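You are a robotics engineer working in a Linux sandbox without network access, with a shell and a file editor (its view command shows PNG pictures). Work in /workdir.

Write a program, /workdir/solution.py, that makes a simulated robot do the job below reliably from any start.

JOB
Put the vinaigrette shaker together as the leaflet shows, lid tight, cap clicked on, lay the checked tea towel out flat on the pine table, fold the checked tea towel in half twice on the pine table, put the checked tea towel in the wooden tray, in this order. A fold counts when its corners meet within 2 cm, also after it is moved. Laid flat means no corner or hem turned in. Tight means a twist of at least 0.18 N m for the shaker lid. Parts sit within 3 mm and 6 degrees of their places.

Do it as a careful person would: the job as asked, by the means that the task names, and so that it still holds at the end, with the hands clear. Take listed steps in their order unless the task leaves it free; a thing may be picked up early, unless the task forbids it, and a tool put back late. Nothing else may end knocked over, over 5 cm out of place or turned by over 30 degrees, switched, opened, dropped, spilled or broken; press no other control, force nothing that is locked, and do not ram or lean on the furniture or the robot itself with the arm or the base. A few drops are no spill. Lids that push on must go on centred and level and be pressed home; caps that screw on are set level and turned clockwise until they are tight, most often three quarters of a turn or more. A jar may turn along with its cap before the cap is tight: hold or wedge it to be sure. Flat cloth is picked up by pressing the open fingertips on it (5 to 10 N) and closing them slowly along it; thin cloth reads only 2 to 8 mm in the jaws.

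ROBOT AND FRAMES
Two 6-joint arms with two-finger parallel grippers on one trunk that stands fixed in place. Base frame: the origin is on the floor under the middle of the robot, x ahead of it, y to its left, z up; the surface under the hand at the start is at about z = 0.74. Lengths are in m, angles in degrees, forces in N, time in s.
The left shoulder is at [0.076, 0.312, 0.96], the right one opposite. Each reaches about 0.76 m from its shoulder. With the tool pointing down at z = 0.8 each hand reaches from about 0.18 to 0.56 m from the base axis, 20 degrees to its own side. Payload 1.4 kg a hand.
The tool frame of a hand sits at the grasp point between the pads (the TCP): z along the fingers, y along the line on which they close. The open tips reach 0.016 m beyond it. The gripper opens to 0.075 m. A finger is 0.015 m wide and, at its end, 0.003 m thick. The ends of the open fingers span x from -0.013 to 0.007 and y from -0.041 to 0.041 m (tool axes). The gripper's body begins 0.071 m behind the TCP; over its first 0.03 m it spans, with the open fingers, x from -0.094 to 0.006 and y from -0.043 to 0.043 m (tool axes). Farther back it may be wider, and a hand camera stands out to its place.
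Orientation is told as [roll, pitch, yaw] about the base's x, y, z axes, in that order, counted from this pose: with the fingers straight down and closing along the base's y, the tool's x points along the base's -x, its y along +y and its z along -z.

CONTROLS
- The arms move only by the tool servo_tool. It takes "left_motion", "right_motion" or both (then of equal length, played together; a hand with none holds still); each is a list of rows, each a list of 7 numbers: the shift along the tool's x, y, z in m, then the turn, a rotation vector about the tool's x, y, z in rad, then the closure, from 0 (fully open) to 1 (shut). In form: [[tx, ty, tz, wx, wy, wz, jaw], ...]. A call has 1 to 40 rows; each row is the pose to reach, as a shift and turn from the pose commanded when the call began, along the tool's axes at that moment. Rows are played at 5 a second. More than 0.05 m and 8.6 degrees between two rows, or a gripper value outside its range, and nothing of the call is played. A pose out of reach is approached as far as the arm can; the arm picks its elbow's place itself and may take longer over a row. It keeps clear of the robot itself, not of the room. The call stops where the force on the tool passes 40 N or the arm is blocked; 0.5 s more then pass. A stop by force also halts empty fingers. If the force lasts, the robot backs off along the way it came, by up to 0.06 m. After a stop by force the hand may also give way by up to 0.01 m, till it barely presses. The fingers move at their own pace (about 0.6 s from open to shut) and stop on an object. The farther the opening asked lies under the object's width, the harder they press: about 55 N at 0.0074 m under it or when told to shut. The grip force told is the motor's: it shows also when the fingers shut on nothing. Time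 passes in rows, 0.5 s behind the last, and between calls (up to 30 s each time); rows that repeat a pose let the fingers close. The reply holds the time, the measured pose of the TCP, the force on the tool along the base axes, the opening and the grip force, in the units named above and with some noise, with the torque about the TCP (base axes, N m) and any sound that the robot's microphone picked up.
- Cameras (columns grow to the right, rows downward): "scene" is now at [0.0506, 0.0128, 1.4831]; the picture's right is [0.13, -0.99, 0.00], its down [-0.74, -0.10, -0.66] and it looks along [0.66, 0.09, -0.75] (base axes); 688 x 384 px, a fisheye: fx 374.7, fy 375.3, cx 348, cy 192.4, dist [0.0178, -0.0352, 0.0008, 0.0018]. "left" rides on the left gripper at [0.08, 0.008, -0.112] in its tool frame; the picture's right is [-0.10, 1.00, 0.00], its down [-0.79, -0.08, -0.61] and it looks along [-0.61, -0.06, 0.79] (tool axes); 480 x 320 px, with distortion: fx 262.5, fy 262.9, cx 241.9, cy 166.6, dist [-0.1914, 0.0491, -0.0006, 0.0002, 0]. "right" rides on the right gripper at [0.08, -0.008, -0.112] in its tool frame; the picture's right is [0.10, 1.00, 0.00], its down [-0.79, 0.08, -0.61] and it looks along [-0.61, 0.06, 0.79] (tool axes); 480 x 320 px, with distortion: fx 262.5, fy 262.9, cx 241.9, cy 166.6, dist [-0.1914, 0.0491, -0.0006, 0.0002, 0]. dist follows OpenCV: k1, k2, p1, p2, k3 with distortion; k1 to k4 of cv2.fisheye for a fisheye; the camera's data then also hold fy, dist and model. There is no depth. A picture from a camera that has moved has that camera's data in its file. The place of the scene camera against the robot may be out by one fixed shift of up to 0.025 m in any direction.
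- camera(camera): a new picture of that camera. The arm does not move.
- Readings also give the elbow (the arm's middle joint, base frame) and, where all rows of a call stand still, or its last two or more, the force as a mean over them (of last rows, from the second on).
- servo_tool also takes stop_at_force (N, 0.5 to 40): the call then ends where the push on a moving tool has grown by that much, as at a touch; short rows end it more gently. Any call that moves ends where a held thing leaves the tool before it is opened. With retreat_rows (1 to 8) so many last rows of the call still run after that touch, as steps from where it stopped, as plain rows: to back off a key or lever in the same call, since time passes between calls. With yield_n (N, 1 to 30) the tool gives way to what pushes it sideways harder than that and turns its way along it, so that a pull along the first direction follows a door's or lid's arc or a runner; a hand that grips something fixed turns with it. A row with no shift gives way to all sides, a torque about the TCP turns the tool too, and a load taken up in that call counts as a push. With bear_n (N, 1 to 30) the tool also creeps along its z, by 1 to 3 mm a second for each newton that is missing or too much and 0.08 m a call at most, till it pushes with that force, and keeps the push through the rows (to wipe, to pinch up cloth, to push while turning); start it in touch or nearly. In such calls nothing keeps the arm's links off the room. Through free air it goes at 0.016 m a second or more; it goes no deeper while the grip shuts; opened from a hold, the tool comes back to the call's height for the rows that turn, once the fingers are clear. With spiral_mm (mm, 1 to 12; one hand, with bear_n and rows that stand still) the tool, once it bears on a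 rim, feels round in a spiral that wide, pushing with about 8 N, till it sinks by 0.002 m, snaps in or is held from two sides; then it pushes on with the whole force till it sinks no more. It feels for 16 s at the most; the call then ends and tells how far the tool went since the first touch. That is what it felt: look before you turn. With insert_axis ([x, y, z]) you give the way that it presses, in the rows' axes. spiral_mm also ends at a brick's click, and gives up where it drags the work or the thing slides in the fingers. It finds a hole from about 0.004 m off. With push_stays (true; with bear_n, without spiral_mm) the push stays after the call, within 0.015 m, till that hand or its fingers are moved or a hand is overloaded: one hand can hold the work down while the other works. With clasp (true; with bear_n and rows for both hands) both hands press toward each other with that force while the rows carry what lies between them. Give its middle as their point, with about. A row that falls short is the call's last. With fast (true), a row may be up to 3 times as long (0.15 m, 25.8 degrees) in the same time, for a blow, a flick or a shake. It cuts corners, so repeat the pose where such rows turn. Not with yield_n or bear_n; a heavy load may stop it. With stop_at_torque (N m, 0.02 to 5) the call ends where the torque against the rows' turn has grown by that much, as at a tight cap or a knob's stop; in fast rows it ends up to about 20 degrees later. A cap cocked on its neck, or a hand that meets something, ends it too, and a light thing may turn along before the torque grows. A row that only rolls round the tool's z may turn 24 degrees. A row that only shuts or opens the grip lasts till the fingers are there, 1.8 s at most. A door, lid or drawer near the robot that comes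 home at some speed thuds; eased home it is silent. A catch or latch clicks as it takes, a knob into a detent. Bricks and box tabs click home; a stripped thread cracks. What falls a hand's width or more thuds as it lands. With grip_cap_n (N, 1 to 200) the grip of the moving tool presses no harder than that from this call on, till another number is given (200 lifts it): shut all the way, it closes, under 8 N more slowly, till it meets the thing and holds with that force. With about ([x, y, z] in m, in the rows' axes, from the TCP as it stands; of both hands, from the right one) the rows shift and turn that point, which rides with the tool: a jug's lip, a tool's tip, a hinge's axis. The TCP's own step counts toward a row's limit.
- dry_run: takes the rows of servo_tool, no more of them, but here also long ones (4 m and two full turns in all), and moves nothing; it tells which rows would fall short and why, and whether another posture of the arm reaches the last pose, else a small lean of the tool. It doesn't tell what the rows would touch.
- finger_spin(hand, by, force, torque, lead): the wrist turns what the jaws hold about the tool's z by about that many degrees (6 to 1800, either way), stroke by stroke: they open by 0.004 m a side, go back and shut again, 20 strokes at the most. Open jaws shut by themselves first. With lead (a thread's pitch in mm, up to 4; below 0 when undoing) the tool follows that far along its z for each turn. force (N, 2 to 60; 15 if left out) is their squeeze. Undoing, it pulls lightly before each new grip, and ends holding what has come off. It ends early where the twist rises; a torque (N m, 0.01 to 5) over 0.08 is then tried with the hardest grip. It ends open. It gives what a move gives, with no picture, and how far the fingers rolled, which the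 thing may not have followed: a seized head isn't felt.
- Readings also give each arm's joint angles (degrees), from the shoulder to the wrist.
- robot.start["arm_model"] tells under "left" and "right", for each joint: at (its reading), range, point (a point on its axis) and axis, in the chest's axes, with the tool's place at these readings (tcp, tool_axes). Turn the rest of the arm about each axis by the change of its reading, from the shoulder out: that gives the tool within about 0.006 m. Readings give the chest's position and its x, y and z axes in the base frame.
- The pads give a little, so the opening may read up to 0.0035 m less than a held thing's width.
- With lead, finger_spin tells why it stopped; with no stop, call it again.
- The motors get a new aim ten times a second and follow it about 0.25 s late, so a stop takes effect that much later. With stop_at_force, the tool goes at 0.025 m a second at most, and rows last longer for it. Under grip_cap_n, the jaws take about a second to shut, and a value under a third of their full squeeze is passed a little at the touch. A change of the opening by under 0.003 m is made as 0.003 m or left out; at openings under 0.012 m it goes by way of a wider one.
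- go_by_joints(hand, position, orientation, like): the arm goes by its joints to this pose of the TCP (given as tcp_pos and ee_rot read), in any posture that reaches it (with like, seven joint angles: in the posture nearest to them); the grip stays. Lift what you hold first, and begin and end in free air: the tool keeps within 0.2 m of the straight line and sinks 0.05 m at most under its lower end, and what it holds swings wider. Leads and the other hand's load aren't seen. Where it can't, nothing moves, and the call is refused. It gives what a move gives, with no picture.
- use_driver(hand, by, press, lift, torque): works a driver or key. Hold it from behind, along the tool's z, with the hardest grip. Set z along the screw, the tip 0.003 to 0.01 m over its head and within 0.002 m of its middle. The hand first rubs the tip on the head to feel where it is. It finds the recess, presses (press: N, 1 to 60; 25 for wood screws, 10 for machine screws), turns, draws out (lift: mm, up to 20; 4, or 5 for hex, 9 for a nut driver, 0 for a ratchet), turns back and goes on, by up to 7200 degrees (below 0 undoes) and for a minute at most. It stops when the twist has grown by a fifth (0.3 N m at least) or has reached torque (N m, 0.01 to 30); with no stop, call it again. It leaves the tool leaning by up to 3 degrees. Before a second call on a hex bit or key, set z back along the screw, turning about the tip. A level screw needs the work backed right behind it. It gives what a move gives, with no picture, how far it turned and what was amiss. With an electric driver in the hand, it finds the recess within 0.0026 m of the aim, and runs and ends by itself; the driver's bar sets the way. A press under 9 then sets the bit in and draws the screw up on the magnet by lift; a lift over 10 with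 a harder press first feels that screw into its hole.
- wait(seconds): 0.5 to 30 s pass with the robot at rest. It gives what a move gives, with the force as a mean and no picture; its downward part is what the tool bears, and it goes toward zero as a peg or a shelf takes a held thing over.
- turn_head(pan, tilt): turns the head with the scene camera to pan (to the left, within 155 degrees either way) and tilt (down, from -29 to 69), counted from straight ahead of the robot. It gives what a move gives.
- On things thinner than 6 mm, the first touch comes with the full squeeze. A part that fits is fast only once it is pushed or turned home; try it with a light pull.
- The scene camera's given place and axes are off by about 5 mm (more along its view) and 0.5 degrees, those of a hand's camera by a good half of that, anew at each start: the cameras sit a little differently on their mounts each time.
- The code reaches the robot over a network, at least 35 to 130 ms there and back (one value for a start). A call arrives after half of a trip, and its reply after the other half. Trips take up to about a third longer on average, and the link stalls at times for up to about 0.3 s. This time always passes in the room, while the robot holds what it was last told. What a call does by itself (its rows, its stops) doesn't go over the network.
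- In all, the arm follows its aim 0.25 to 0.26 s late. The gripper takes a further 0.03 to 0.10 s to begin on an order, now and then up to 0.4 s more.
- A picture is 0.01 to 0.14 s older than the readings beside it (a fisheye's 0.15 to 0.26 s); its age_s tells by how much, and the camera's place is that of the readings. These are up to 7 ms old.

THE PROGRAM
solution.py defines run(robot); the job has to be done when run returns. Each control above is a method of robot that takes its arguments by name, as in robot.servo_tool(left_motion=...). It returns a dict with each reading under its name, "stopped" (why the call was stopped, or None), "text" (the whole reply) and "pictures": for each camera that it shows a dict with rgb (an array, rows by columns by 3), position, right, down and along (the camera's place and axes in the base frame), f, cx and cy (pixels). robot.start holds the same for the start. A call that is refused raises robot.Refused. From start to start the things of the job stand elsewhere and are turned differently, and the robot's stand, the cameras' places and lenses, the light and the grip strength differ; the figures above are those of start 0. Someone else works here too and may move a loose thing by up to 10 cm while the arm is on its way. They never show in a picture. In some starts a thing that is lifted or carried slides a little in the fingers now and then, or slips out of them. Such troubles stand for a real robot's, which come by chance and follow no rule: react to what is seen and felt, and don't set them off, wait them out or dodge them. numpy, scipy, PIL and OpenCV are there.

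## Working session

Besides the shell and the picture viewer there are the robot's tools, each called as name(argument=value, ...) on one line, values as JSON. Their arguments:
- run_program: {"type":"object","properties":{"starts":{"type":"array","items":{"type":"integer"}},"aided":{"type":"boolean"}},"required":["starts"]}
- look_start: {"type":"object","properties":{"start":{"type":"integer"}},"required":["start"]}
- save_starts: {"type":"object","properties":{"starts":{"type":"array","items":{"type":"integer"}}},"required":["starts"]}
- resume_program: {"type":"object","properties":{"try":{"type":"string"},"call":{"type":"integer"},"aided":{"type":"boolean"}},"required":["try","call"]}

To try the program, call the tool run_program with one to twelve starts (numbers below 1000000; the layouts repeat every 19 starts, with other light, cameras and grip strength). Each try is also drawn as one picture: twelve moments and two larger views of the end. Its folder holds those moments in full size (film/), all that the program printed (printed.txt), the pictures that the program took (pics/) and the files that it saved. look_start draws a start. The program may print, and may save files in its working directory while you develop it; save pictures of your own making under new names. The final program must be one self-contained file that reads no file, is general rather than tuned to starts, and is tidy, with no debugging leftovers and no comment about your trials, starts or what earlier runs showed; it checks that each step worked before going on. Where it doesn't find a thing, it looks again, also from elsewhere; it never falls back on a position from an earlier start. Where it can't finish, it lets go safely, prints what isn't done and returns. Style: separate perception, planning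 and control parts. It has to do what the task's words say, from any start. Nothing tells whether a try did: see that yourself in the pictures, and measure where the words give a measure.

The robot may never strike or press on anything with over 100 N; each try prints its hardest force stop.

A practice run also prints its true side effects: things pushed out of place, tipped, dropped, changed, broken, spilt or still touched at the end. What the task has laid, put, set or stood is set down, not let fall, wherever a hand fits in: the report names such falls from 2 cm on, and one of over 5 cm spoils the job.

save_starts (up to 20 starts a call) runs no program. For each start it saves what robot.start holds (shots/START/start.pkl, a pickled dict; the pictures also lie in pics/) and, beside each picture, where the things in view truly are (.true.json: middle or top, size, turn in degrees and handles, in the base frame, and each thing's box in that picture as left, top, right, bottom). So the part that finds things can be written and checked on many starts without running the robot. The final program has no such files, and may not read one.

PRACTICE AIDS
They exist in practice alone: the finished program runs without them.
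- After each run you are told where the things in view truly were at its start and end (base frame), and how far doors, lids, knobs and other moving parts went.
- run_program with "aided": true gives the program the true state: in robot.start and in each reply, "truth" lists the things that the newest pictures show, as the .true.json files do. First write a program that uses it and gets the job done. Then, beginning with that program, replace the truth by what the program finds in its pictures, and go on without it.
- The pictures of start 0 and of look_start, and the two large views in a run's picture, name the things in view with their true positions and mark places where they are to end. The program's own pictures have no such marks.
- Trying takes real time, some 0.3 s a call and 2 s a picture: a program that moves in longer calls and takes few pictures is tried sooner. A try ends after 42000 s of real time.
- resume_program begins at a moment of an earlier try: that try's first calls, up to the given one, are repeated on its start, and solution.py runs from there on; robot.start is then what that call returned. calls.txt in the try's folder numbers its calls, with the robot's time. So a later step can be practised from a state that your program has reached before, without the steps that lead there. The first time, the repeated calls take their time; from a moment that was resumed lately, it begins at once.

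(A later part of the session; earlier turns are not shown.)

```bash
cd /workdir/dev; cat src/40_control.py src/50_job.py dbg.py
```

```text
# ======================================================================================
# Control
# ======================================================================================

class Arm:
    """One arm: its calibration, its last reading, and the aim that its servo holds."""

    def __init__(self, name, start):
        self.name = name
        self.side = 1 if name == "left" else -1
        self.chain = Chain(self.side)
        self.errors = np.zeros(9)
        self.read(start)
        self.rated_mount = self.chain.forward(self.q).inverse().then(camera_pose(start["pictures"][name]))
        self.mount = self.rated_mount
        self.aim, self.goal = self.q.copy(), self.q.copy()
        self.course = np.zeros(6)
        self.trim = np.zeros((2, 6))
        self.unsure = np.ones(6, bool)
        self.gap = self.opening
        self.load = np.zeros(3)

    def read(self, reply):
        axes = Rotation.from_euler("xyz", reply[self.name + "_ee_rot"], degrees=True).as_matrix()
        self.q = self.chain.inverse(Pose(vec(reply[self.name + "_tcp_pos"]), axes @ FINGERS_DOWN))
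        self.force = vec(reply.get(self.name + "_mean force", reply[self.name + "_force"]))
        self.torque = vec(reply[self.name + "_torque"])
        self.opening = reply[self.name + "_opening"]

    @property
    def pose(self):
        return self.chain.true_pose(self.q, self.errors)

    @property
    def target(self):
        """The pose that the arm was last sent to."""
        return self.chain.true_pose(self.goal, self.errors)

    def joints_for(self, pose):
        return self.chain.reading_for(pose, self.errors)

    def margin(self, pose):
        return self.chain.margin(self.joints_for(pose))

    def outward(self, point):
        """The bearing of a point from this arm's base."""
        return bearing(point - self.chain.base)

    def lead(self, q, course):
        """What the aim has to be ahead by for joints that move the way of `course`."""
        trim = np.where(course > 0, self.trim[0], self.trim[1])
        return course * self.chain.play(q) + abs(course) * trim

    def learn(self, run_in):
        """After a move through free air, takes in how far the joints really trailed."""
        moved = (run_in * self.course > 0.5) & (abs(self.course) > 0.99)
        miss = np.where(moved, self.aim - self.q - self.lead(self.q, self.course), 0)
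        astray = self.unsure | (abs(miss) > 1)
        self.aim = self.aim - np.where(astray, miss, 0)
        for row, way in enumerate((self.course > 0, self.course < 0)):
            self.trim[row] = np.clip(self.trim[row] + np.where(way & ~astray, 0.7 * miss, 0), -1, 1)
        self.unsure &= ~moved

    def check_aim(self):
        """Long moves magnify small errors. Where the joints trail by more than friction explains, the aim is set right."""
        aim = self.q + self.lead(self.q, self.course) + self.chain.deflection(self.q, self.load)
        if abs(self.aim - aim).max() > 3 and norm(self.force + self.load) < 5:
            trace("aim", self.name, (self.aim - aim).round(1))  #DBG
            self.aim = aim
            self.unsure[:] = True

    def lose_aim(self):
        """The robot has set a new aim by itself: it is guessed from the force on the tool."""
        self.aim = self.q + self.chain.deflection(self.q, -self.force * (norm(self.force) > 4))
        self.goal = self.q.copy()
        self.course, self.load = np.zeros(6), np.zeros(3)
        self.unsure[:] = True


@dataclass
class Step:
    """One row for one arm: joint angles, the opening, and the force that the tool pushes with."""
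    q: np.ndarray
    gap: float
    push: np.ndarray


class Rig:
    """Moves the arms to true poses and takes pictures with true camera poses."""

    ROW_SHIFT, ROW_TURN = 0.048, 8.3

    def __init__(self, robot):
        self.robot = robot
        self.left, self.right = self.arms = Arm("left", robot.start), Arm("right", robot.start)
        self.scene_error = np.zeros(6)
        self.sounds = []
        RIG[0] = self  #DBG

    def other(self, arm):
        return self.left if arm is self.right else self.right

    def call(self, name, **arguments):
        reply = getattr(self.robot, name)(**arguments)
        for arm in self.arms:
            arm.read(reply)
        self.sounds += [line for line in reply["text"].splitlines() if line.startswith("heard")]
        return reply

    def look(self, arm=None):
        """A picture by this arm's camera, or by the scene camera."""
        name = arm.name if arm else "scene"
        picture = self.robot.camera(camera=name)["pictures"][name]
        if arm is None:
            return View(picture, corrected(camera_pose(picture), self.scene_error))
        arm.q = arm.chain.inverse(camera_pose(picture).then(arm.rated_mount.inverse()))
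        return View(picture, arm.pose.then(arm.mount), arm.q, arm.pose)

    def play(self, tracks, hold=2, free=True, **options):
        """Plays tracks of equal length, {arm: [Step]}. Tells whether a stop asked for in `options` came."""
        rows = {arm: self._rows(arm, steps + steps[-1:] * hold) for arm, steps in tracks.items()}
        rows = self._refined(rows)
        count = len(next(iter(rows.values()))) - 1
        for first in range(0, count, 40):
            batch = {arm: track[first:first + 41] for arm, track in rows.items()}
            motions = {arm.name + "_motion": self._relative(arm, track) for arm, track in batch.items()}
            for arm, track in batch.items():
                arm.aim, arm.course, step = track[-1]
                arm.goal, arm.gap, arm.load = step.q, step.gap, step.push
            if self._servo(list(batch), motions, options):
                return True
            for arm, track in batch.items():
                if free:
                    arm.check_aim()
                if "bear_n" in options:
                    arm.lose_aim()
                elif free and hold and first + 40 >= count and not arm.load.any() and norm(arm.force) < 4:
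                    arm.learn(arm.goal - track[max(len(track) - hold - 5, 0)][2].q)
        return False

    def _servo(self, arms, motions, options):
        reply = self.call("servo_tool", **motions, **options)
        stopped = reply["stopped"]
        if stopped or "out of reach" in reply["text"]:
            for arm in arms:
                arm.lose_aim()
        if max(map(float, re.findall(r"short by ([\d.]+) m", reply["text"])), default=0) > 0.012:
            raise Trouble("the arm fell short of its way")
        if stopped and "left the tool" in stopped:
            raise Dropped(stopped)
        if stopped and not {"stop_at_force", "stop_at_torque"} & set(options):
            raise Trouble(f"the arm was stopped: {stopped}")
        return bool(stopped)

    @staticmethod
    def _rows(arm, steps):
        """The aims that make the soft, sticky joints pass through the steps."""
        rows, course, last = [(arm.aim, arm.course, Step(arm.goal, arm.gap, arm.load))], arm.course, arm.goal
        for step in steps:
            course = np.clip(course + (step.q - last) / 0.06, -1, 1)
            last = step.q
            aim = step.q + arm.lead(step.q, course) + arm.chain.deflection(step.q, step.push)
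            rows.append((np.clip(aim, Chain.LOW + 0.5, Chain.HIGH - 0.5), course, step))
        return rows

    def _refined(self, rows):
        """Splits rows that are longer than the servo takes."""
        parts = 1
        for arm, track in rows.items():
            poses = [arm.chain.forward(row[0]) for row in track]
            sizes = [max(norm(b.p - a.p) / self.ROW_SHIFT, norm(rotvec_of(a.R.T @ b.R)) / self.ROW_TURN)
                     for a, b in zip(poses, poses[1:])]
            parts = np.maximum(parts, np.ceil(sizes)).astype(int)
        return {arm: track[:1] + [(a[0] + (b[0] - a[0]) * k / n, b[1], b[2])
                                  for a, b, n in zip(track, track[1:], parts) for k in range(1, n + 1)]
                for arm, track in rows.items()}

    def _relative(self, arm, track):
        origin = arm.chain.forward(track[0][0]).inverse()
        rows = []
        for aim, _, step in track[1:]:
            pose = origin.then(arm.chain.forward(aim))
            closure = min(max(1 - step.gap / WIDEST, 0), 1)
            rows.append(vec(pose.p, np.radians(rotvec_of(pose.R)), closure).tolist())
        return rows

    def follow(self, routes, pace=0.03, gap=None, push=None, least=1, **options):
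        """Takes the arms together along {arm: [Pose]}, by their joints from pose to pose."""
        knots = {}
        for arm, poses in routes.items():
            joints = [arm.joints_for(pose) for pose in poses]
            if min(arm.chain.margin(q) for q in joints) < 0:
                raise Trouble(f"a pose is out of the {arm.name} arm's reach")
            knots[arm] = np.array([arm.goal] + joints)
        lengths = np.max([[self._length(arm, a, b, pace) for a, b in zip(q, q[1:])]
                          for arm, q in knots.items()], axis=0)
        marks = np.r_[0, np.cumsum(lengths + 1e-6)]
        count = max(least, math.ceil(marks[-1]) + (marks[-1] > 2))
        shares = np.arange(1, count + 1) / count
        places = marks[-1] * (shares - 0.06 * np.sin(2 * np.pi * shares))
        tracks = {}
        for arm, q in knots.items():
            joints = np.array([np.interp(places, marks, column) for column in q.T]).T
            end_gap = arm.gap if gap is None else gap
            end_push = np.zeros(3) if push is None else push[arm]
            tracks[arm] = [Step(row, arm.gap + (end_gap - arm.gap) * share, arm.load + (end_push - arm.load) * share)
                           for row, share in zip(joints, shares)]
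        return self.play(tracks, **options)

    @staticmethod
    def _length(arm, a, b, pace):
        """The number of rows that the way between two postures takes."""
        poses = [arm.chain.forward(a + (b - a) * share) for share in (0, 0.5, 1)]
        return sum(max(norm(v.p - u.p) / pace, norm(rotvec_of(u.R.T @ v.R)) / 5.8) for u, v in zip(poses, poses[1:]))

    def straight(self, goals, **options):
        """Takes the tools together in straight lines to {arm: Pose}."""
        count = max(math.ceil(max(norm(pose.p - arm.target.p) / 0.02, norm(rotvec_of(arm.target.R.T @ pose.R)) / 8))
                    for arm, pose in goals.items()) or 1
        return self.follow({arm: [arm.target.toward(pose, k / count) for k in range(1, count + 1)]
                            for arm, pose in goals.items()}, **options)

    def settle(self, goals, within=0.001, tries=6, way=-UP):
        """Works off what friction has left between the tools and {arm: Pose}, across `way`.

        Tiny moves stick and slip, so the joints back off and ease in again, from the side that
        suits a further move along `way`.
        """
        for attempt in range(tries + 1):
            tracks = {}
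            for arm, pose in goals.items():
                wanted, error = arm.joints_for(pose), pose.p - arm.pose.p
                if norm(error - 0.7 * way * (error @ way)) > within * (1 + attempt / 8) or abs(wanted - arm.q).max() > 1:
                    run_in = wanted - arm.joints_for(pose.shifted(-0.008 * way))
                    run_in = np.where(run_in < -0.1, -1, 1) * np.clip(abs(run_in), 0.8, 2)
                    tracks[arm] = [Step(wanted - run_in * share, arm.gap, np.zeros(3))
                                   for share in (1.0, 1.1, 1.1, 1.1, 1.03, 0.55, 0.22, 0.07, 0)]
            trace("settle", [round(1000 * norm((pose.p - arm.pose.p)[:2]), 1) for arm, pose in goals.items()], level=2)  #DBG
            if not tracks or attempt == tries:
                break
            self.play(tracks)

    def nudge(self, goals):
        """Moves the aims of pressing tools a little, by just as much as takes their targets to {arm: Pose}."""
        motions = {}
        for arm, pose in goals.items():
            change = arm.joints_for(pose) - arm.goal
            track = [(arm.aim + change * share, arm.course, Step(arm.goal, arm.gap, arm.load)) for share in (0, 1, 1, 1, 1)]
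            arm.aim, arm.goal = arm.aim + change, arm.goal + change
            motions[arm.name + "_motion"] = self._relative(arm, track)
        self._servo(list(goals), motions, {})

    def grip(self, arms, gap, rows=1, hold=2, **options):
        """Sets the opening while the arms keep their aims."""
        motions = {}
        for arm in arms:
            gaps = np.linspace(arm.gap, gap, rows + 1)[1:].tolist() + [gap] * hold
            motions[arm.name + "_motion"] = [[0.0] * 6 + [min(max(1 - g / WIDEST, 0), 1)] for g in gaps]
            arm.gap = gap
        self._servo(arms, motions, options)

    def relax(self, *arms):
        """Stops pushing, where the tools are."""
        self.follow({arm: [arm.pose] for arm in arms}, least=3, free=False)

    def travel(self, arm, pose, height=OVERHEAD, **options):
        """Goes up, over everything at this height, and down to a pose; short ways stay as low as their ends."""
        if norm((pose.p - arm.target.p)[:2]) < 0.02:
            height = max(pose.p[2], arm.target.p[2])
        if arm.target.p[2] < height - 0.02:
            top = overhead(arm, arm.target, height)
            self.straight({arm: top}, hold=0)
        self.follow({arm: [overhead(arm, pose, height), pose]}, **options)


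# ======================================================================================
# The job
# ======================================================================================

def park(rig, *arms):
    rig.follow({arm: [parking(arm)] for arm in arms or rig.arms}, pace=0.04, gap=WIDEST)


def calibrate(rig):
    """Calibrates arms and cameras. Returns the table's layout and the views of the board."""
    park(rig)
    rig.call("turn_head", pan=0, tilt=58)
    overview = rig.look()
    board, tray = find_board(overview), find_tray(overview)
    if board is None or tray is None:
        raise Trouble("the board or the tray is not to be seen")
    fit = Calibration(rig.arms, board, tray)
    fit.add(None, overview, fit.BOARD, fit.TRAY)
    tours = {rig.right: [(pose, fit.TRAY) for pose in tray_viewpoints(rig.right, tray)], rig.left: []}
    for arm, tour in tours.items():
        for pose, slab in tour + [(pose, fit.BOARD) for pose in board_viewpoints(arm, board)]:
            rig.follow({arm: [pose]}, hold=3)
            fit.add(arm, rig.look(arm), slab)
        park(rig, arm)
    fit.solve((40, 25, 12, 6), [fit.BOARD])
    fit.solve((16, 10, 6, 3, 3), [fit.BOARD, fit.TRAY])
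    trace("calibrated", fit.x.round(1), [fit.support(arm) for arm in (None, *rig.arms)])  #DBG
    keep("fit", rig.arms, board, tray)  #DBG
    rig.scene_error = fit.scene_error(fit.x)
    for arm in rig.arms:
        arm.errors, arm.mount = fit.errors(arm, fit.x), fit.mount(arm, fit.x)
    for shot in fit.shots:
        shot.view.pose = fit.camera(shot.arm, shot.view, fit.x)
    layout = Layout(overview, fit.slab(fit.BOARD, fit.x), fit.slab(fit.TRAY, fit.x))
    return layout, [shot.view for shot in fit.shots if fit.BOARD in shot.cues]

import pickle, time, zlib, base64, traceback
np.set_printoptions(precision=3, suppress=True, linewidth=200)
LOG = {'calls': [], 'views': [], 'lines': [], 'states': {}, 'data': []}
TRUTH = {}
CALL0 = [0]
def ncall(): return CALL0[0] + len(LOG['calls'])
def trace(*a, level=1):
    s = f'[{ncall()}] ' + ' '.join(f'{x:.4g}' if isinstance(x, (float, np.floating)) else str(x).replace('np.float64', '') for x in a)
    LOG['lines'].append(s)
    if level == 0: print(s)
    if level == 2 and a[0] != 'settle': LOG['lines'].pop()
def trace_view(v): v.call = ncall(); v.truth = dict(TRUTH); LOG['views'].append(v)
def keep(name, *a): LOG['data'].append((ncall(), name, a))
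KNOWN = {h + x for h in ('left', 'right') for x in ['_tcp_pos', '_ee_rot', '_force', '_torque', '_opening', '_grip_force', '_joint angles', '_elbow', '_mean force', " joints allow a turn about the tool's z of"]} | {'time', 'chest position', 'chest axes', 'head pan, tilt'}
class Spy:
    def __init__(s, robot):
        s.robot = robot; s.start = robot.start; s.Refused = robot.Refused; s.note(robot.start); s.t0 = time.time()
    def note(s, r):
        for t in r.get('truth') or []: TRUTH[t['name']] = t
    def __getattr__(s, name):
        def f(**a):
            r = getattr(s.robot, name)(**a); s.note(r)
            LOG['calls'].append((name, a, {k: v for k, v in r.items() if k != 'pictures'}))
            extra = [l for l in r['text'].split('\n') if l.split(':')[0] not in KNOWN and not l.startswith('stops so far')]
            if extra and name != 'camera': trace('   >', ' | '.join(extra)[:300])
            return r
        return f
def plain(o):
    if isinstance(o, Kind): return ("@kind", o.name)
    if isinstance(o, (Pose, View, Slab, Arm, Chain)) or hasattr(o, '__dataclass_fields__') or type(o).__name__ in ('Scene', 'World', 'Layout'):
        return ('@', type(o).__name__, {k: plain(v) for k, v in o.__dict__.items()})
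    if isinstance(o, dict): return {plain(k) if isinstance(k, Kind) else k: plain(v) for k, v in o.items()}
    if isinstance(o, list): return [plain(v) for v in o]
    if isinstance(o, tuple): return tuple(plain(v) for v in o)
    return o
def unplain(o):
    if isinstance(o, tuple) and len(o) == 2 and isinstance(o[0], str) and o[0] == "@kind": return KINDS[o[1]]
    if isinstance(o, tuple) and len(o) == 3 and isinstance(o[0], str) and o[0] == '@':
        x = object.__new__(globals()[o[1]]); x.__dict__.update({k: unplain(v) for k, v in o[2].items()}); return x
    if isinstance(o, dict): return {unplain(k): unplain(v) for k, v in o.items()}
    if isinstance(o, list): return [unplain(v) for v in o]
    if isinstance(o, tuple): return tuple(unplain(v) for v in o)
    return o
def checkpoint(name, rig, extra=None):
    LOG['states'][name] = (ncall(), pickle.dumps(plain((rig.arms, rig.scene_error, extra)))); trace('checkpoint', name)
def restore(robot, blob):
    n, s = pickle.loads(zlib.decompress(base64.b64decode(blob))); CALL0[0] = LOG['call0'] = n
    rig = object.__new__(Rig); rig.robot = robot; rig.sounds = []
    rig.arms, rig.scene_error, extra = unplain(pickle.loads(s)); rig.left, rig.right = rig.arms; RIG[0] = rig
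    return rig, extra
def save_log(robot):
    open('trace.txt', 'w').write('\n'.join(LOG['lines']) + '\n')
    views, LOG['views'] = LOG['views'], []
    for k in range(0, len(views), 40): pickle.dump(plain(views[k:k + 40]), open(f'views{k // 40:03}.pkl', 'wb'))
    pickle.dump(plain(LOG), open('log.pkl', 'wb')); print('real', round(time.time() - robot.t0), 'calls', ncall())
def debug_run(robot, body):
    robot = Spy(robot)
    try: body(robot)
    except Exception: trace(traceback.format_exc()[-350:], level=0)
    finally: save_log(robot)
def load_log(name, views=True):
    import glob
    log = unplain(pickle.load(open(f'/workdir/runs/{name}/log.pkl', 'rb')))
    for f in sorted(glob.glob(f'/workdir/runs/{name}/views*.pkl')) * views: log['views'] += unplain(pickle.load(open(f, 'rb')))
    return log

TNAMES = {'shaker': 'shaker lid', 'bottle with the strainer': 'strainer insert', 'bottle': 'vinaigrette shaker', 'strainer': 'strainer insert', 'lid': 'shaker lid', 'cap': 'spout cap'}
def verdict(part):
    t = TRUTH.get(TNAMES[part.kind.name])
    return '' if not t else f"err {(((part.at(0.122) if part.kind is SHAKER else part.at(0.119) if part.kind is OPEN_SHAKER else part.middle) - t['centre']) * 1000).round(1)} t{part.tilt:.0f}/{t['tilt']}"
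def truths(*names):
    return ' '.join(f"{n}{TRUTH[TNAMES[n]]['centre']}t{TRUTH[TNAMES[n]]['tilt']}y{TRUTH[TNAMES[n]]['yaw']:.0f}" for n in names or list(TNAMES)[2:] if TNAMES[n] in TRUTH)
KINDS = {k.name: k for k in (BOTTLE, STRAINER, LID, CAP, SHAKER, OPEN_SHAKER)}
def towel_truth(corner=None):
    t = TRUTH.get('checked tea towel')
    if not t: return ''
    c = np.array(t['own_corners'])
    if corner is None: return f"open {t['lies_open']} top {t['top_z']} " + ' '.join(str(x) for x in c)
    k = norm((c - corner.tip)[:, :2]).argmin()
    return f'c{k} err {((corner.tip - c[k]) * 1000).round(0)}'
def towel_held(arm):
    RIG[0].look(arm); t = TRUTH.get('checked tea towel')
    if not t: return ''
    d = np.array(t['own_corners']) - arm.pose.to_base(TIPS); k = norm(d).argmin()
    return f'holds c{k} at {(d[k] * 1000).round(0)}'
RIG = [None]
def C(): return np.array(TRUTH['checked tea towel']['own_corners']) if 'checked tea towel' in TRUTH else np.zeros((4,3))
def mm(v): return (np.asarray(v)*1000).round(0).astype(int).tolist()
def near_truth(p,r=0.06): return {k:mm(d) for k,d in enumerate(C()-p) if norm(d)<r}
def gaps():
    c=C(); t=TRUTH.get('checked tea towel',{}); return 'c1-c0',mm(c[1]-c[0]),'c2-c3',mm(c[2]-c[3]),'c3-c0',mm(c[3]-c[0]),'max',round(1000*norm(c[:,None]-c).max()),round(1000*norm((c[:,None]-c)[...,:2]).max()),'open',t.get('lies_open'),'top',t.get('top_z')
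def spy(name,*arms):
    for a in arms or [None]: RIG[0].look(a)
    trace(name,mm(C()-(0,0,TABLE)),[(mm(a.pose.to_base(TIPS)-a.target.to_base(TIPS)),near_truth(a.pose.to_base(TIPS),0.08)) for a in arms if a])
def sides():
    c=C(); return 'sides',mm(norm(c-np.roll(c,-1,0))),'diag',mm(norm(c[:2]-c[2:])),'open',TRUTH.get('checked tea towel',{}).get('lies_open'),'top',TRUTH.get('checked tea towel',{}).get('top_z')
def uv(way):
    c=C(); k=np.argmax(c[:,2]); return 'uv',mm((c-c[k])@np.array([heading(way),heading(way+90)]).T),'z',mm(c[:,2]-TABLE),'max',mm(norm(c[:,None]-c).max())
PARTS=[{}]
def mark(name,job): checkpoint(name,job.rig,(job.layout,PARTS[0],{a.name:g for a,g in job.grips.items()}))
def resume(robot,cls):
    rig,(layout,parts,*extra)=restore(robot,BLOBS[min(BLOBS,key=lambda t:abs(t-robot.start['time']))]); PARTS[0]=parts; job=cls(rig,layout,parts.values())
    if extra and isinstance(extra[0],dict): job.grips={getattr(rig,n):g for n,g in extra[0].items()}
    return job
def other(job,cls): return cls(job.rig,job.layout,PARTS[0].values())
```

```bash
cd /workdir/dev; sed -n 252,271p src/60_towel.py; cat dry.py w2.py y2.py; grep -v settle ../runs/109_start159/trace.txt | sed -n '/flat /,/afold1/p' | cut -c1-260 | tail -40
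```

```text
            self.release(*missed)
            self.take_corners(missed, facing, inset + 0.007)

    def span(self):
        return norm(fingertips(self.rig.left) - fingertips(self.rig.right))

    def station(self, arm, along, height, span, trailing):
        """A hand's station over the towel's place. Its corner points at the other's, and `trailing` degrees away from the robot."""
        station = self.grips[arm].station(self.place.at(along, arm.side * span / 2, TABLE + height), self.place.yaw - arm.side * (90 - trailing))
        return Station(vec(np.clip(station.point[0], *self.depths), station.point[1:]), np.clip(station.yaw, -95, 95), UPRIGHT)

    def pull(self, force):
        return {arm: heading(self.place.yaw + 90 * arm.side) * force for arm in self.rig.arms}

    def abreast(self, stations, span, trailing, pull=0, **options):
        """Takes both hands, `span` apart, through (along, height) stations."""
        self.carry({arm: [self.station(arm, *station, span, trailing) for station in stations] for arm in self.rig.arms},
                   push=self.pull(pull), **options)

    def stretch(self, station, trailing):
"""dry.py LIB CLASS 'body' RUN:CHECKPOINT : runs a body on a kinematic robot that always sees the checkpoint's scene picture"""
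from fake import *
run,cp=sys.argv[4].split(':'); run=glob.glob(f'/workdir/runs/{run}*')[0].split('/')[-1]
rig=FakeRig(run,cp); layout,parts=rig.extra[:2]; job=getattr(sol_dev,sys.argv[2])(rig,layout,parts.values()); L,R=rig.arms; sol_dev.PARTS[0]=parts
rig.view=[v for v in rig.L['views'] if v.fisheye and v.call<=rig.L['states'][cp][0]][-1]; sol_dev.TRUTH.update(rig.view.truth); rig.room=job.room
g=vars(sol_dev); g.update(job=job,rig=rig,L=L,R=R); exec(open(sys.argv[1]).read(),g); exec(sys.argv[3],g); print('rows',rig.rows)
"""w2.py PREFIX WORD [cols scale] : scene views taken just before trace lines with WORD"""
from env import *
from v9 import mark
import glob
ims=[]
for d in sorted([g for p in sys.argv[1].split(',') for g in glob.glob(f'/workdir/runs/{p}*')]):
    r=d.split('/')[-1]
    try: L=load_log(r)
    except Exception as e: print(r,e); continue
    for l in L['lines']:
        if l.split(' ')[1:2] and l.split(' ')[1] in sys.argv[2].split(','):
            n=int(l[1:l.index(']')]); vs=[v for v in L['views'] if v.fisheye and v.call<=n]
            im=cv2.resize(mark(vs[-1])[90:370,130:570],(550,350),interpolation=cv2.INTER_CUBIC)
            cv2.putText(im,f"{r[9:]}:{n} {l.split(' ')[1]}",(4,20),0,0.7,(255,255,0),2); ims.append(im)
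print(len(ims)); show(ims[:30],int(sys.argv[3]) if len(sys.argv)>3 else 5,float(sys.argv[4]) if len(sys.argv)>4 else 0.65)
class OutOfTime(BaseException): pass
BUDGET=[1250]; CYC=[0]; _mark=mark
def now(): return next((c[2]['time'] for c in LOG['calls'][::-1] if 'time' in c[2]),0)
def mark(name,job):
    _mark('abcdefghijklmnop'[CYC[0]]+name,job)
    if name.startswith('laid'):
        job.ASTRIDE=RNG.random()<0.45
        if now()>BUDGET[0] and TRUTH['checked tea towel']['lies_open']<0.94 or now()>BUDGET[0]+150: raise OutOfTime
RNG=np.random.default_rng(1)
def pick(*a): return a[RNG.integers(len(a))]
def looks(job,tip,inward):
    for way in (-UP,unit(inward*0.8-UP)):
        with contextlib.suppress(Trouble): job.close_look(tip,way)
    park(job.rig)
def brief(way): return str(uv(way)[1:]).replace(',','').replace("'",'')
def F1(job,S,**o):
    job.fold_across(S,**o); S=Sheet(job.survey(),0); trace('fold1',*o.values(),mm(S.size),brief(S.yaw),level=0); mark('fold1',job); return S
def F2(job,S,gap=0.056,force=9,**o):
    job.RIDGE_GAP,job.RIDGE_FORCE=gap,force; job.fold_again(S,**o); S=Sheet(job.survey(),-35); trace('fold2',gap,force,*o.values(),mm(S.size),brief(S.yaw),level=0); mark('fold2',job)
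    c=S.corner(-1,-1); looks(job,c.tip+c.inward*0.02,c.inward); return S
def ST(job,S,**o):
    for k in range(3):
        job.turn_to_tray(S); S=Sheet(job.survey(),job.layout.tray.yaw-90+15); trace('turned',mm(S.size),round(wrap(S.yaw+90-job.layout.tray.yaw)),brief(S.yaw))
        if abs(wrap(S.yaw+90-job.layout.tray.yaw))<7: break
    mark('turned',job); job.draw_in(S,**o); job.survey(); trace('stowed',*o.values(),brief(S.yaw),level=0); mark('stowed',job)
    looks(job,job.layout.tray.at(-0.105,0.07),heading(job.layout.tray.yaw-45))
def cycle(job):
    S=job.spread(); mark('flat',job); trace('flat',round(now()),mm(C()[:,2]-TABLE),*sides()[1:6:2],level=0)
    S=F1(other(job,Folder),S,back=pick(25,40),drag=pick(0.02,0.05))
    S=F2(other(job,Folder),S,gap=pick(0.056,0.07),force=pick(9,16),**pick(dict(inset=0.011,pitch=27),dict(inset=0.018,pitch=9)),wipe=pick(0,0.05))
    ST(other(job,Stower),S,flatten=pick(True,False))
def towels(job):
    with contextlib.suppress(OutOfTime):
        for CYC[0] in range(12):
            try: cycle(job)
            except Trouble as t:
                trace('TROUBLE',str(t)[:60],traceback.extract_tb(t.__traceback__)[3].name,level=0)
                job.grips={a:Grip(station_of(a),0,0) for a in job.rig.arms if a.gap<0.004}; job.free_hands()
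def body(robot):
    global RNG
    RNG=np.random.default_rng(int(robot.start['pictures']['scene']['rgb'].sum()))
    rig=Rig(robot); layout,views=calibrate(rig); job=ShakerJob(rig,layout,views); arm=rig.left
    for kind in sorted(job.parts,key=lambda k:not k.tall):
        if kind in job.parts and plan_spread(layout).distance(job.parts[kind].middle)<0.03+0.07*kind.tall:
            try:
                part=job.upright(kind); job.pick(kind,plan_grasp(arm,part,job.room(kind))); job.put(standing(kind,plan_stand(arm,job.room())))
            except Trouble as t: trace('clearing',t); job.free_hands()
    park(rig); PARTS[0]=job.parts; trace('cleared',now()); towels(Spreader(rig,layout,job.parts.values()))
[232] ridge right [-9, -2, 0] 0
[237] pressed [([-3, 1, -3], (12.0))]
[239] level [[-24, -13, 9]]
[242] pinched [('right', 0.0022, -5, 34, 'holds c3 at [   9. -210.   -5.]')]
[242] checkpoint aheld1
[242] carry 0.036 [(16, 16, -5, 0), (32, 32, -5, 0)]
[243] carry 0.036 [(20, 20, -5, 0), (41, 41, -5, 0)]
[244] aim right [-0.3  2.1 -3.8  4.   1.1 -0.3]
[244] carry 0.036 [(37, 37, -10, 0), (38, 29, -10, 0)]
[246] hanging [[174, -236, 34], [190, -214, 26], [535, -250, 41], [525, -266, 41]] []
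[246] hangs uv [[-49, 358], [-24, 346], [0, 0], [-17, 7]] z [34, 26, 41, 41] max 361
[246] carry 0.036 [(38, 25, -10, 0), (36, 34, -10, 0)]
[247] aim right [-0.2  2.6 -4.6  2.4  0.1  0.6]
[248] down [[198, -138, 5], [205, -140, 1], [560, -177, 1], [551, -183, 3]] []
[248] lies uv [[0, 0], [-1, -7], [24, -363], [17, -355]] z [5, 1, 1, 3] max 364 [[-8, -8, 8], [-5, -1, 4]]
[248] lay1 0 45 0 0.02 0.014 0.15 [-1 -7] [7 -8] z [1 5 1 3]
[248] carry 0.036 [(38, 38, -10, 0), (33, 29, -10, 0)]
[250] hanging [[172, -239, 38], [184, -218, 29], [532, -270, 36], [523, -274, 37]] []
[250] hangs uv [[0, 0], [23, -8], [32, -360], [26, -352]] z [38, 29, 36, 37] max 361
[250] carry 0.036 [(39, 25, -10, 0), (38, 34, -10, 0)]
[252] down [[197, -124, 5], [203, -126, 1], [555, -174, 1], [547, -179, 2]] []
[252] lies uv [[0, 0], [-1, -6], [13, -361], [7, -354]] z [5, 1, 1, 2] max 361 [[-6, 1, 0], [0, 0, 1]]
[252] lay1 1 45 0 0.02 0.014 0.9 [-1 -6] [6 -7] z [1 5 1 2]
[252] carry 0.036 [(36, 36, -10, 0), (32, 29, -10, 0)]
[254] hanging [[180, -219, 34], [191, -193, 25], [538, -249, 35], [528, -257, 36]] []
[254] hangs uv [[-23, 349], [5, 343], [10, -8], [0, 0]] z [34, 25, 35, 36] max 359
[254] carry 0.036 [(34, 19, -10, 0), (31, 31, -10, 0)]
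[256] down [[203, -138, 5], [210, -140, 1], [563, -181, 1], [556, -186, 1]] []
[256] lies uv [[0, 0], [-1, -7], [20, -362], [14, -356]] z [5, 1, 1, 1] max 363 [[-7, 0, 1], [2, -4, 7]]
[256] lay1 2 15 0.02 0.01 0.004 0.4 [-1 -7] [6 -6] z [1 5 1 1]
[256] carry 0.036 [(39, 39, -10, 0), (31, 29, -10, 0)]
[258] hanging [[170, -245, 36], [182, -226, 27], [531, -275, 33], [519, -281, 35]] []
[258] hangs uv [[0, 0], [21, -9], [33, -361], [25, -350]] z [36, 27, 33, 35] max 362
[258] carry 0.036 [(36, 21, -10, 0), (37, 32, -10, 0)]
[261] down [[204, -137, 5], [211, -139, 1], [565, -179, 1], [557, -183, 2]] []
[261] lies uv [[0, 0], [-1, -7], [21, -363], [16, -356]] z [5, 1, 1, 2] max 363 [[-6, 1, 0], [1, -2, 4]]
[261] lay1 3 40 0.025 0.015 0.008 0.4 [-1 -7] [5 -7] z [1 5 1 2]
[263] carry 0.036 [(21, 21, -10, 0), (38, 38, -10, 0)]
[269] fold1 0.056 1.5 [364, 249] [0 -7] [5 -6] z [1 5 1 2]
[269] checkpoint afold1
```

```bash
cd /workdir/dev; cat src/23_layout.py; sed -n 1,140p src/30_planning.py; cat fake.py
```

```text
def largest_piece(mask, weight=None):
    labels, count = ndimage.label(mask)
    if not count:
        return mask
    return labels == 1 + np.argmax(ndimage.sum(mask if weight is None else weight, labels, range(1, count + 1)))


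def convex_hull(mask):
    hull = np.zeros(mask.shape, np.uint8)
    if mask.any():
        cv2.fillConvexPoly(hull, cv2.convexHull(cv2.findNonZero(mask.astype(np.uint8))), 1)
    return hull > 0


def towel_mask(view, grid, white_ground, board=None, z=TABLE + 0.002):
    """The cells that the towel covers.

    Over `white_ground` only its red tells it from the rest; over the cells of the `board`, its warmer white too.
    """
    colours, reach = Colours(view), round(0.016 / grid.cell)
    lit = view.from_above((colours.brightness > 0.2).astype(np.float32), grid, z) > 0.9
    cloth, red, blue = (view.from_above(cue, grid, z) for cue in (colours.cloth, colours.red, colours.blue))
    checks = lit & (cloth > 0.55) & (red > 0.075)
    body = grown(grown(checks, reach), -reach)
    body = largest_piece(grown(grown(body, -1), 1))
    if board is not None and (board & lit & ~grown(body, reach)).sum() > 50 and body.any():
        levels = np.median(blue[board & lit & ~grown(body, reach)]), np.percentile(blue[body], 90)
        white_ground = white_ground & ~(board & (blue < np.mean(levels)) & (levels[0] > levels[1] + 0.07))
    least = max(0.55, 0.6 * np.median(cloth[body])) if body.any() else 0.55
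    mask = body | lit & (cloth > least) & (red > -0.06) & grown(body, 2 * reach) & ~white_ground
    return ndimage.binary_fill_holes(largest_piece(grown(grown(mask, -2), 2) | body, body))


class Layout:
    """What stays put on the table, as maps on the WORKTOP grid."""

    def __init__(self, view, board, tray):
        self.board, self.tray = board, tray
        colours, points = Colours(view), WORKTOP.points(TABLE)
        cloth = view.from_above(colours.cloth, WORKTOP)
        lit = view.from_above(colours.brightness, WORKTOP) > 0.35
        pine = grown(grown(lit & (cloth < 0.45), -3), 3)
        rows = pine[(points[:, 0, 0] > 0.2) & (points[:, 0, 0] < 0.6)].mean(0) > 0.15
        self.table = convex_hull(np.tile(rows, (len(points), 1)))
        on_board = board.distance(points) < 0.008
        towel = towel_mask(view, WORKTOP, on_board | (points[..., 0] > 0.6))
        paper = grown(grown(lit & (cloth > 0.7) & self.table & (points[..., 0] > 0.56) & ~grown(towel, 1), -9), 9)
        self.leaflet = convex_hull(largest_piece(paper)) if paper.sum() > 300 else points[..., 0] > 0.62
        self.leaflet = convex_hull(self.leaflet | np.roll(self.leaflet, 2, 0) & (points[..., 0] > 0.6))
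        self.heap = towel_mask(view, WORKTOP, np.ones(WORKTOP.shape, bool))
        self.bare = self.table & ~self.leaflet & (tray.distance(points) > 0)
        self.bare[[0, -1]] = self.bare[:, [0, -1]] = False
        self.heights = np.maximum.reduce([
            BOARD_HEIGHT * (board.distance(points) < 0),
            TRAY_HEIGHT * (abs(tray.distance(points) + 0.003) < 0.008),
            np.minimum(3.2 * WORKTOP.cell * ndimage.distance_transform_edt(self.leaflet) + 0.03, 0.27) * self.leaflet])

    @staticmethod
    def at(points, image):
        """The values of a WORKTOP map under these points."""
        cells = np.moveaxis(WORKTOP.cells(points), -1, 0)
        return ndimage.map_coordinates(image.astype(np.float32), cells, order=0, mode="nearest")

    def towel(self, view, grid):
        points = grid.points(0)
        edge = self.board.distance(points)
        white = (edge < 0.005) | (self.at(points, grown(self.leaflet, 1) | ~self.table) > 0)
        return towel_mask(view, grid, white, edge < -0.004)


# ======================================================================================
# Planning
# ======================================================================================

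WIDEST = 0.075
OVERHEAD = 0.935
PLATFORM_FRONT, PLATFORM_TOP = 0.137, 0.89


def box_points(x, y, z):
    """Points all over the faces of a box, given its three ranges."""
    points = np.stack(np.meshgrid(*(np.linspace(*span, int((span[1] - span[0]) / 0.012) + 2) for span in (x, y, z))), -1)
    inner = np.zeros(points.shape[:3], bool)
    inner[1:-1, 1:-1, 1:-1] = True
    return points[~inner]


BODY_BOXES = [((-0.095, 0.012), (-0.08, 0.08), (-0.16, -0.066)), ((0.02, 0.095), (-0.022, 0.022), (-0.14, -0.097))]
BODY_POINTS = np.vstack([box_points(*box) for box in BODY_BOXES])
BODY_CORNERS = np.array([corner for box in BODY_BOXES for corner in itertools.product(*box)])


def gripper_points(gap):
    """Points on the gripper, in the tool frame. Each finger is a wedge that widens backward."""
    fingers = []
    for z in np.arange(0.016, -0.066, -0.008):
        back = np.interp(z, (-0.065, -0.022, 0, 0.016), (-0.09, -0.04, -0.02, -0.009))
        for x in np.linspace(back, 0.006, int(-back / 0.009) + 2):
            fingers += [(x, side * (gap / 2 + out), z) for side in (-1, 1) for out in (0, 0.003 + 0.28 * (0.016 - z))]
    return np.vstack([fingers, BODY_POINTS])


def platform_gaps(points):
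    return np.maximum(points[:, 0] - PLATFORM_FRONT, points[:, 2] - PLATFORM_TOP)


class Room:
    """What a gripper has to keep clear of."""

    def __init__(self, layout, parts, heap=True):
        heights = layout.heights * (layout.heights > BOARD_HEIGHT)
        if heap:
            depth = WORKTOP.cell * ndimage.distance_transform_edt(layout.heap)
            heights = np.maximum(heights, np.minimum(2 * depth, 0.075))
        self.layout = layout
        points = np.vstack([WORKTOP.points(TABLE + heights)[heights > 0]] + [part.surface() for part in parts])
        self.tree, self.plan = cKDTree(points), cKDTree(points[:, :2])

    def distance(self, points):
        """How far the nearest of the points is from anything but the table, up to 3 cm."""
        return min(self.tree.query(points, distance_upper_bound=0.03)[0].min(), platform_gaps(points).min(), 0.03)

    def clearance(self, pose, gap):
        """The same for a gripper. Its fingertips may come near the table, the rest of it not."""
        local = gripper_points(gap)
        points = pose.to_base(local)
        over = points[:, 2] - TABLE - BOARD_HEIGHT * (self.layout.board.distance(points) < 0)
        return min(self.distance(points), (over + 0.008 * (local[:, 2] > -0.01)).min())

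    def elbow_room(self, places):
        """The level distance of places from the nearest thing."""
        return self.plan.query(np.asarray(places)[..., :2])[0]


def body_gaps(balls):
    """How much room an arm's balls have before the robot keeps them from its own platform and trunk."""
    x, y, z = balls.T
    beyond = np.array([[x - 0.181, z - 0.854], [x, abs(y) - 0.2]])
    return np.linalg.norm(np.maximum(beyond, 0), axis=1).min(0) - Chain.RADII


def arm_gaps(postures):
    """The room between the two arms at {arm: joint angles}: for each ball of one, and for the grippers' bodies."""
    these, those = (arm.chain.balls(q) for arm, q in postures.items())
    this, that = (arm.chain.forward(q) for arm, q in postures.items())
    points = that.to_local(this.to_base(BODY_POINTS[::3]))
    bodies = [norm(points - np.clip(points, *np.transpose(box))).min() for box in BODY_BOXES]
    return vec((norm(these[:, None] - those) - Chain.RADII[:, None] - Chain.RADII).min(0), bodies)


def arm_gap(arms, poses):
    """The least room between the two arms at {arm: Pose}; an arm that is not named stays where it is."""
    return arm_gaps({arm: arm.joints_for(poses[arm]) if arm in poses else arm.goal for arm in arms}).min()


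def leant_into_reach(arm, pose, margin=5, about=None):
    """The pose, leant about its TCP or another point no more than it takes for the arm to reach it; or None."""
    side = np.cross(heading(arm.outward(pose.p)), UP)
    for lean in sorted(range(-39, 121, 3), key=abs):
        leant = pose.turned(rotation(side * lean), pose.p if about is None else about)
        if arm.margin(leant) > margin:
            return leant
    return None


def reaching(arm, point, yaw=None, lean=0.0):
    """A pose at a point, as near to this yaw and outward lean as the arm can do."""
    out = arm.outward(point)
    yaw = out if yaw is None else out + np.clip(wrap(yaw - out), -100, 100)
    pose = leant_into_reach(arm, Pose(vec(point), tool_axes(yaw, lean, out)))
    if pose is None:
        raise Trouble(f"the {arm.name} arm does not reach {np.round(point, 2)}")
    return pose


def overhead(arm, pose, height=OVERHEAD):
    """The pose, raised to a height at which the hand passes over everything."""
    raised = Pose(at_height(pose.p, max(pose.p[2], height)), pose.R)
    return leant_into_reach(arm, raised) or reaching(arm, raised.p)


def parking(arm):
    return Pose(vec(0.2, 0.5 * arm.side, 1.0), tool_axes(40 * arm.side, 10))


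def board_viewpoints(arm, board):
    """Poses, high over the parts, from which a hand's camera sees the board in varied ways."""
    x, y = board.centre
    if arm.side > 0:
        places = [(0.24, y + 0.02, 0.94, 0), (x - 0.02, y + 0.09, 0.94, -80), (0.44, y - 0.02, 0.95, -110),
                  (x - 0.02, y - 0.09, 0.94, 75), (0.26, y - 0.17, 0.97, 40), (0.40, y - 0.2, 0.96, 70)]
    else:
        places = [(0.23, y - 0.17, 0.96, 25), (0.26, y - 0.24, 0.94, 65), (0.36, y - 0.20, 0.95, 95),
                  (0.42, y - 0.27, 0.93, 125), (0.34, y - 0.36, 0.98, 90)]
    return [reaching(arm, vec(point), yaw) for *point, yaw in places]


def tray_viewpoints(arm, tray):
    x, y = tray.centre
    places = [(x + 0.02, y - 0.02, 0.95, 40), (x + 0.09, y, 0.96, -10), (x, y - 0.03, 0.95, -95)]
    return [reaching(arm, vec(point), yaw) for *point, yaw in places]


def search_viewpoints(arm, board, wide):
    """Poses from which the camera covers where the parts may be; `wide` gives other ones."""
    y = board.centre[1]
    if wide:
        places = [(0.3, y + 0.16, 1.0, 30), (0.48, y + 0.1, 0.97, -60), (0.5, y - 0.1, 0.97, 0),
"""A kinematic stand-in that replays one scene picture, to catch plain errors in motion code."""
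from env import *
class FakeRig(Rig):
    def __init__(s,run,cp='cal'):
        s.L=load_log(run); st=unplain(pickle.loads(s.L['states'][cp][1])); s.arms,s.scene_error,s.extra=st; s.left,s.right=s.arms; s.sounds=[]; s.rows=0; sol_dev.RIG[0]=s; s.views=[]; s.room=None; s.worst=1
    def _servo(s,arms,motions,options):
        s.rows+=len(next(iter(motions.values())))
        for a in arms: a.q=a.goal.copy(); a.opening=max(a.gap,0.002); a.force=-a.load*1.2
        return False
    def play(s,tracks,**o):
        if s.room:
            for a,steps in tracks.items():
                for st in steps:
                    P=a.chain.true_pose(st.q,a.errors); c=s.room.distance(P.to_base(gripper_points(st.gap)))
                    if c<0.005: print('  close',a.name,P.p,round(c,3)); break
        return Rig.play(s,tracks,**o)
    def look(s,arm=None): return s.view
def body_gap(arm,q): return body_gaps(arm.chain.balls(q)).min()
def guard_play(s,tracks,**o):
    n=len(next(iter(tracks.values()))); g=[arm_gap(s.arms,{a:a.chain.true_pose(tracks[a][k].q,a.errors) for a in tracks}) for k in range(n)]; b=[body_gap(a,st.q) for a in tracks for st in tracks[a]]
    if min(g)<0.028 or min(b)<0.003: print('  guard',round(min(g),3),np.argmin(g),n,round(min(b),3),[tracks[a][-1] and a.chain.forward(tracks[a][-1].q).p for a in tracks])
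    return _play(s,tracks,**o)
_play=FakeRig.play; FakeRig.play=guard_play
```

```bash
cd /workdir/dev; cat > y5.py <<'EOF'
def terse(*a): return str(a).replace(',','').replace("'",'')[1:-1]
ORD=[np.arange(4)]
def order():
    a=C(); ORD[0]=np.lexsort((a[:,2],a[:,0]>a[:,0].mean()))[[3,2,0,1]]   # final layers, bottom to top
def rel(way):
    c=C()[ORD[0]]; return np.c_[c@np.array([heading(way),heading(way+90)]).T,c[:,2]-TABLE]
def four(way):
    c=rel(way); return terse('u',mm(c[:,0]-c[0,0]),'v',mm(c[:,1]-c[0,1]),'z',mm(c[:,2]),'max',mm(norm(c[:,None]-c).max()),'at',mm(c[0,:2]))
def held(job,way):
    R=job.rig.right; d=(C()[ORD[0]][2:]-fingertips(R))@np.array([heading(way),heading(way+90),UP]).T
    return terse('held',mm(d),round(R.opening*1000,1),round(job.rig.left.opening*1000,1))
def take(job,inset=0.034,gap=0.052,force=14):
    rig=job.rig; L,R=rig.arms; S=Sheet(job.survey(),0); order(); trace('start',four(S.yaw),level=0)
    corners={arm:S.corner(-1,arm.side) for arm in rig.arms}
    poses={arm:plan_pinch(rig.arms,arm,c.tip+c.inward*inset,astride(c,False),job.room,gap) for arm,c in corners.items()}
    trace('poses',[(round(yaw_of(p)),mm(lean_of(p)[:2]/1000)) for p in poses.values()],round(S.yaw),mm(arm_gap(rig.arms,poses)),level=0)
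    job.hover(poses)
    for arm,c in corners.items():
        cloth=job.glance(arm,c.tip); seen=cloth.corner_near(c,0.025) or c
        trace('seen',mm(seen.tip-c.tip),near_truth(seen.tip)); poses[arm]=poses[arm].shifted(seen.tip-c.tip)
    sags=job.press_on(poses,gap,force); job.level(poses,gap); rig.look(R); trace('before',held(job,S.yaw),level=0)
    job.pinch({arm:bearing(c.inward) for arm,c in corners.items()},sags); trace('pinched',held(job,S.yaw),level=0)
    return S
EOF
python3 dry.py y5.py Spreader 'take(job)' 109_start159:afold1; for r in 153 158 167; do python3 dry.py y5.py Spreader 'take(job)' 109_start$r:afold1; done 2>&1 | tail -30
```

```text
[0] start u [0 7 -349 -356] v [0 4 -4 -3] z [2 1 1 5] max 363 at [590 -141]
[0] poses [(-45, [-11, 11]), (45, [-6, -6])] 0 -70
  guard -0.068 20 21 0.049 [array([0.26 , 0.071, 0.821]), array([ 0.263, -0.118,  0.821])]
  guard -0.068 0 5 0.035 [array([0.261, 0.072, 0.776]), array([ 0.264, -0.117,  0.776])]
  guard -0.067 3 4 0.025 [array([0.261, 0.072, 0.76 ]), array([ 0.264, -0.117,  0.76 ])]
  guard -0.067 0 2 0.025 [array([0.261, 0.072, 0.76 ]), array([ 0.264, -0.117,  0.76 ])]
  guard -0.067 0 2 0.025 [array([0.261, 0.072, 0.76 ]), array([ 0.264, -0.117,  0.76 ])]
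[0] before held [[-19 -26 -4] [-26 -25 0]] (52.0) (52.0)
  guard -0.067 0 3 0.025 [array([0.261, 0.072, 0.76 ]), array([ 0.264, -0.117,  0.76 ])]
  guard -0.067 0 1 0.028 [array([0.261, 0.072, 0.766]), array([ 0.264, -0.117,  0.766])]
[0] pinched held [[-19 -26 -10] [-26 -25 -6]] 2.0 2.0
rows 55
  guard -0.07 0 2 0.017 [array([0.265, 0.086, 0.759]), array([ 0.239, -0.108,  0.756])]
[0] before held [[-19 -21 -7] [-22 -24 -7]] (52.0) (52.0)
  guard -0.07 0 3 0.017 [array([0.265, 0.086, 0.759]), array([ 0.239, -0.108,  0.756])]
  guard -0.07 0 1 0.02 [array([0.265, 0.086, 0.765]), array([ 0.239, -0.108,  0.762])]
[0] pinched held [[-19 -21 -13] [-22 -24 -13]] 2.0 2.0
rows 56
[0] start u [0 -5 -363 -355] v [0 2 4 0] z [4 1 1 2] max 363 at [579 -125]
[0] poses [(-46, [-17, 17]), (44, [-17, -17])] -1 -124
  guard -0.124 21 22 0.048 [array([0.244, 0.084, 0.822]), array([ 0.244, -0.105,  0.82 ])]
  guard -0.125 0 5 0.045 [array([0.259, 0.084, 0.776]), array([ 0.242, -0.103,  0.775])]
  guard -0.114 3 4 0.034 [array([0.259, 0.084, 0.76 ]), array([ 0.242, -0.103,  0.759])]
  guard -0.114 0 2 0.034 [array([0.259, 0.084, 0.76 ]), array([ 0.242, -0.103,  0.759])]
  guard -0.114 0 2 0.034 [array([0.259, 0.084, 0.76 ]), array([ 0.242, -0.103,  0.759])]
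[0] before held [[-23 -20 -6] [-15 -25 -5]] (52.0) (52.0)
  guard -0.114 0 3 0.034 [array([0.259, 0.084, 0.76 ]), array([ 0.242, -0.103,  0.759])]
  guard -0.114 0 1 0.038 [array([0.259, 0.084, 0.766]), array([ 0.242, -0.103,  0.765])]
[0] pinched held [[-23 -20 -12] [-15 -25 -11]] 2.0 2.0
rows 56
[0] start u [0 5 -352 -353] v [0 9 3 2] z [7 1 1 5] max 358 at [588 -81]
[0] poses [(-55, [0, 0]), (35, [-20, -14])] -10 -72
  guard -0.071 21 22 0.049 [array([0.277, 0.099, 0.82 ]), array([ 0.25 , -0.093,  0.823])]
  guard -0.071 0 5 0.039 [array([0.278, 0.098, 0.775]), array([ 0.253, -0.093,  0.778])]
  guard -0.071 2 4 0.033 [array([0.278, 0.098, 0.759]), array([ 0.253, -0.093,  0.762])]
  guard -0.071 0 2 0.033 [array([0.278, 0.098, 0.759]), array([ 0.253, -0.093,  0.762])]
  guard -0.071 0 2 0.033 [array([0.278, 0.098, 0.759]), array([ 0.253, -0.093,  0.762])]
[0] before held [[-22 -25 -6] [-22 -26 -2]] (52.0) (52.0)
  guard -0.071 2 3 0.033 [array([0.278, 0.098, 0.759]), array([ 0.253, -0.093,  0.762])]
  guard -0.071 0 1 0.035 [array([0.278, 0.098, 0.765]), array([ 0.253, -0.093,  0.768])]
[0] pinched held [[-22 -25 -12] [-22 -26 -8]] 2.0 2.0
rows 55
```

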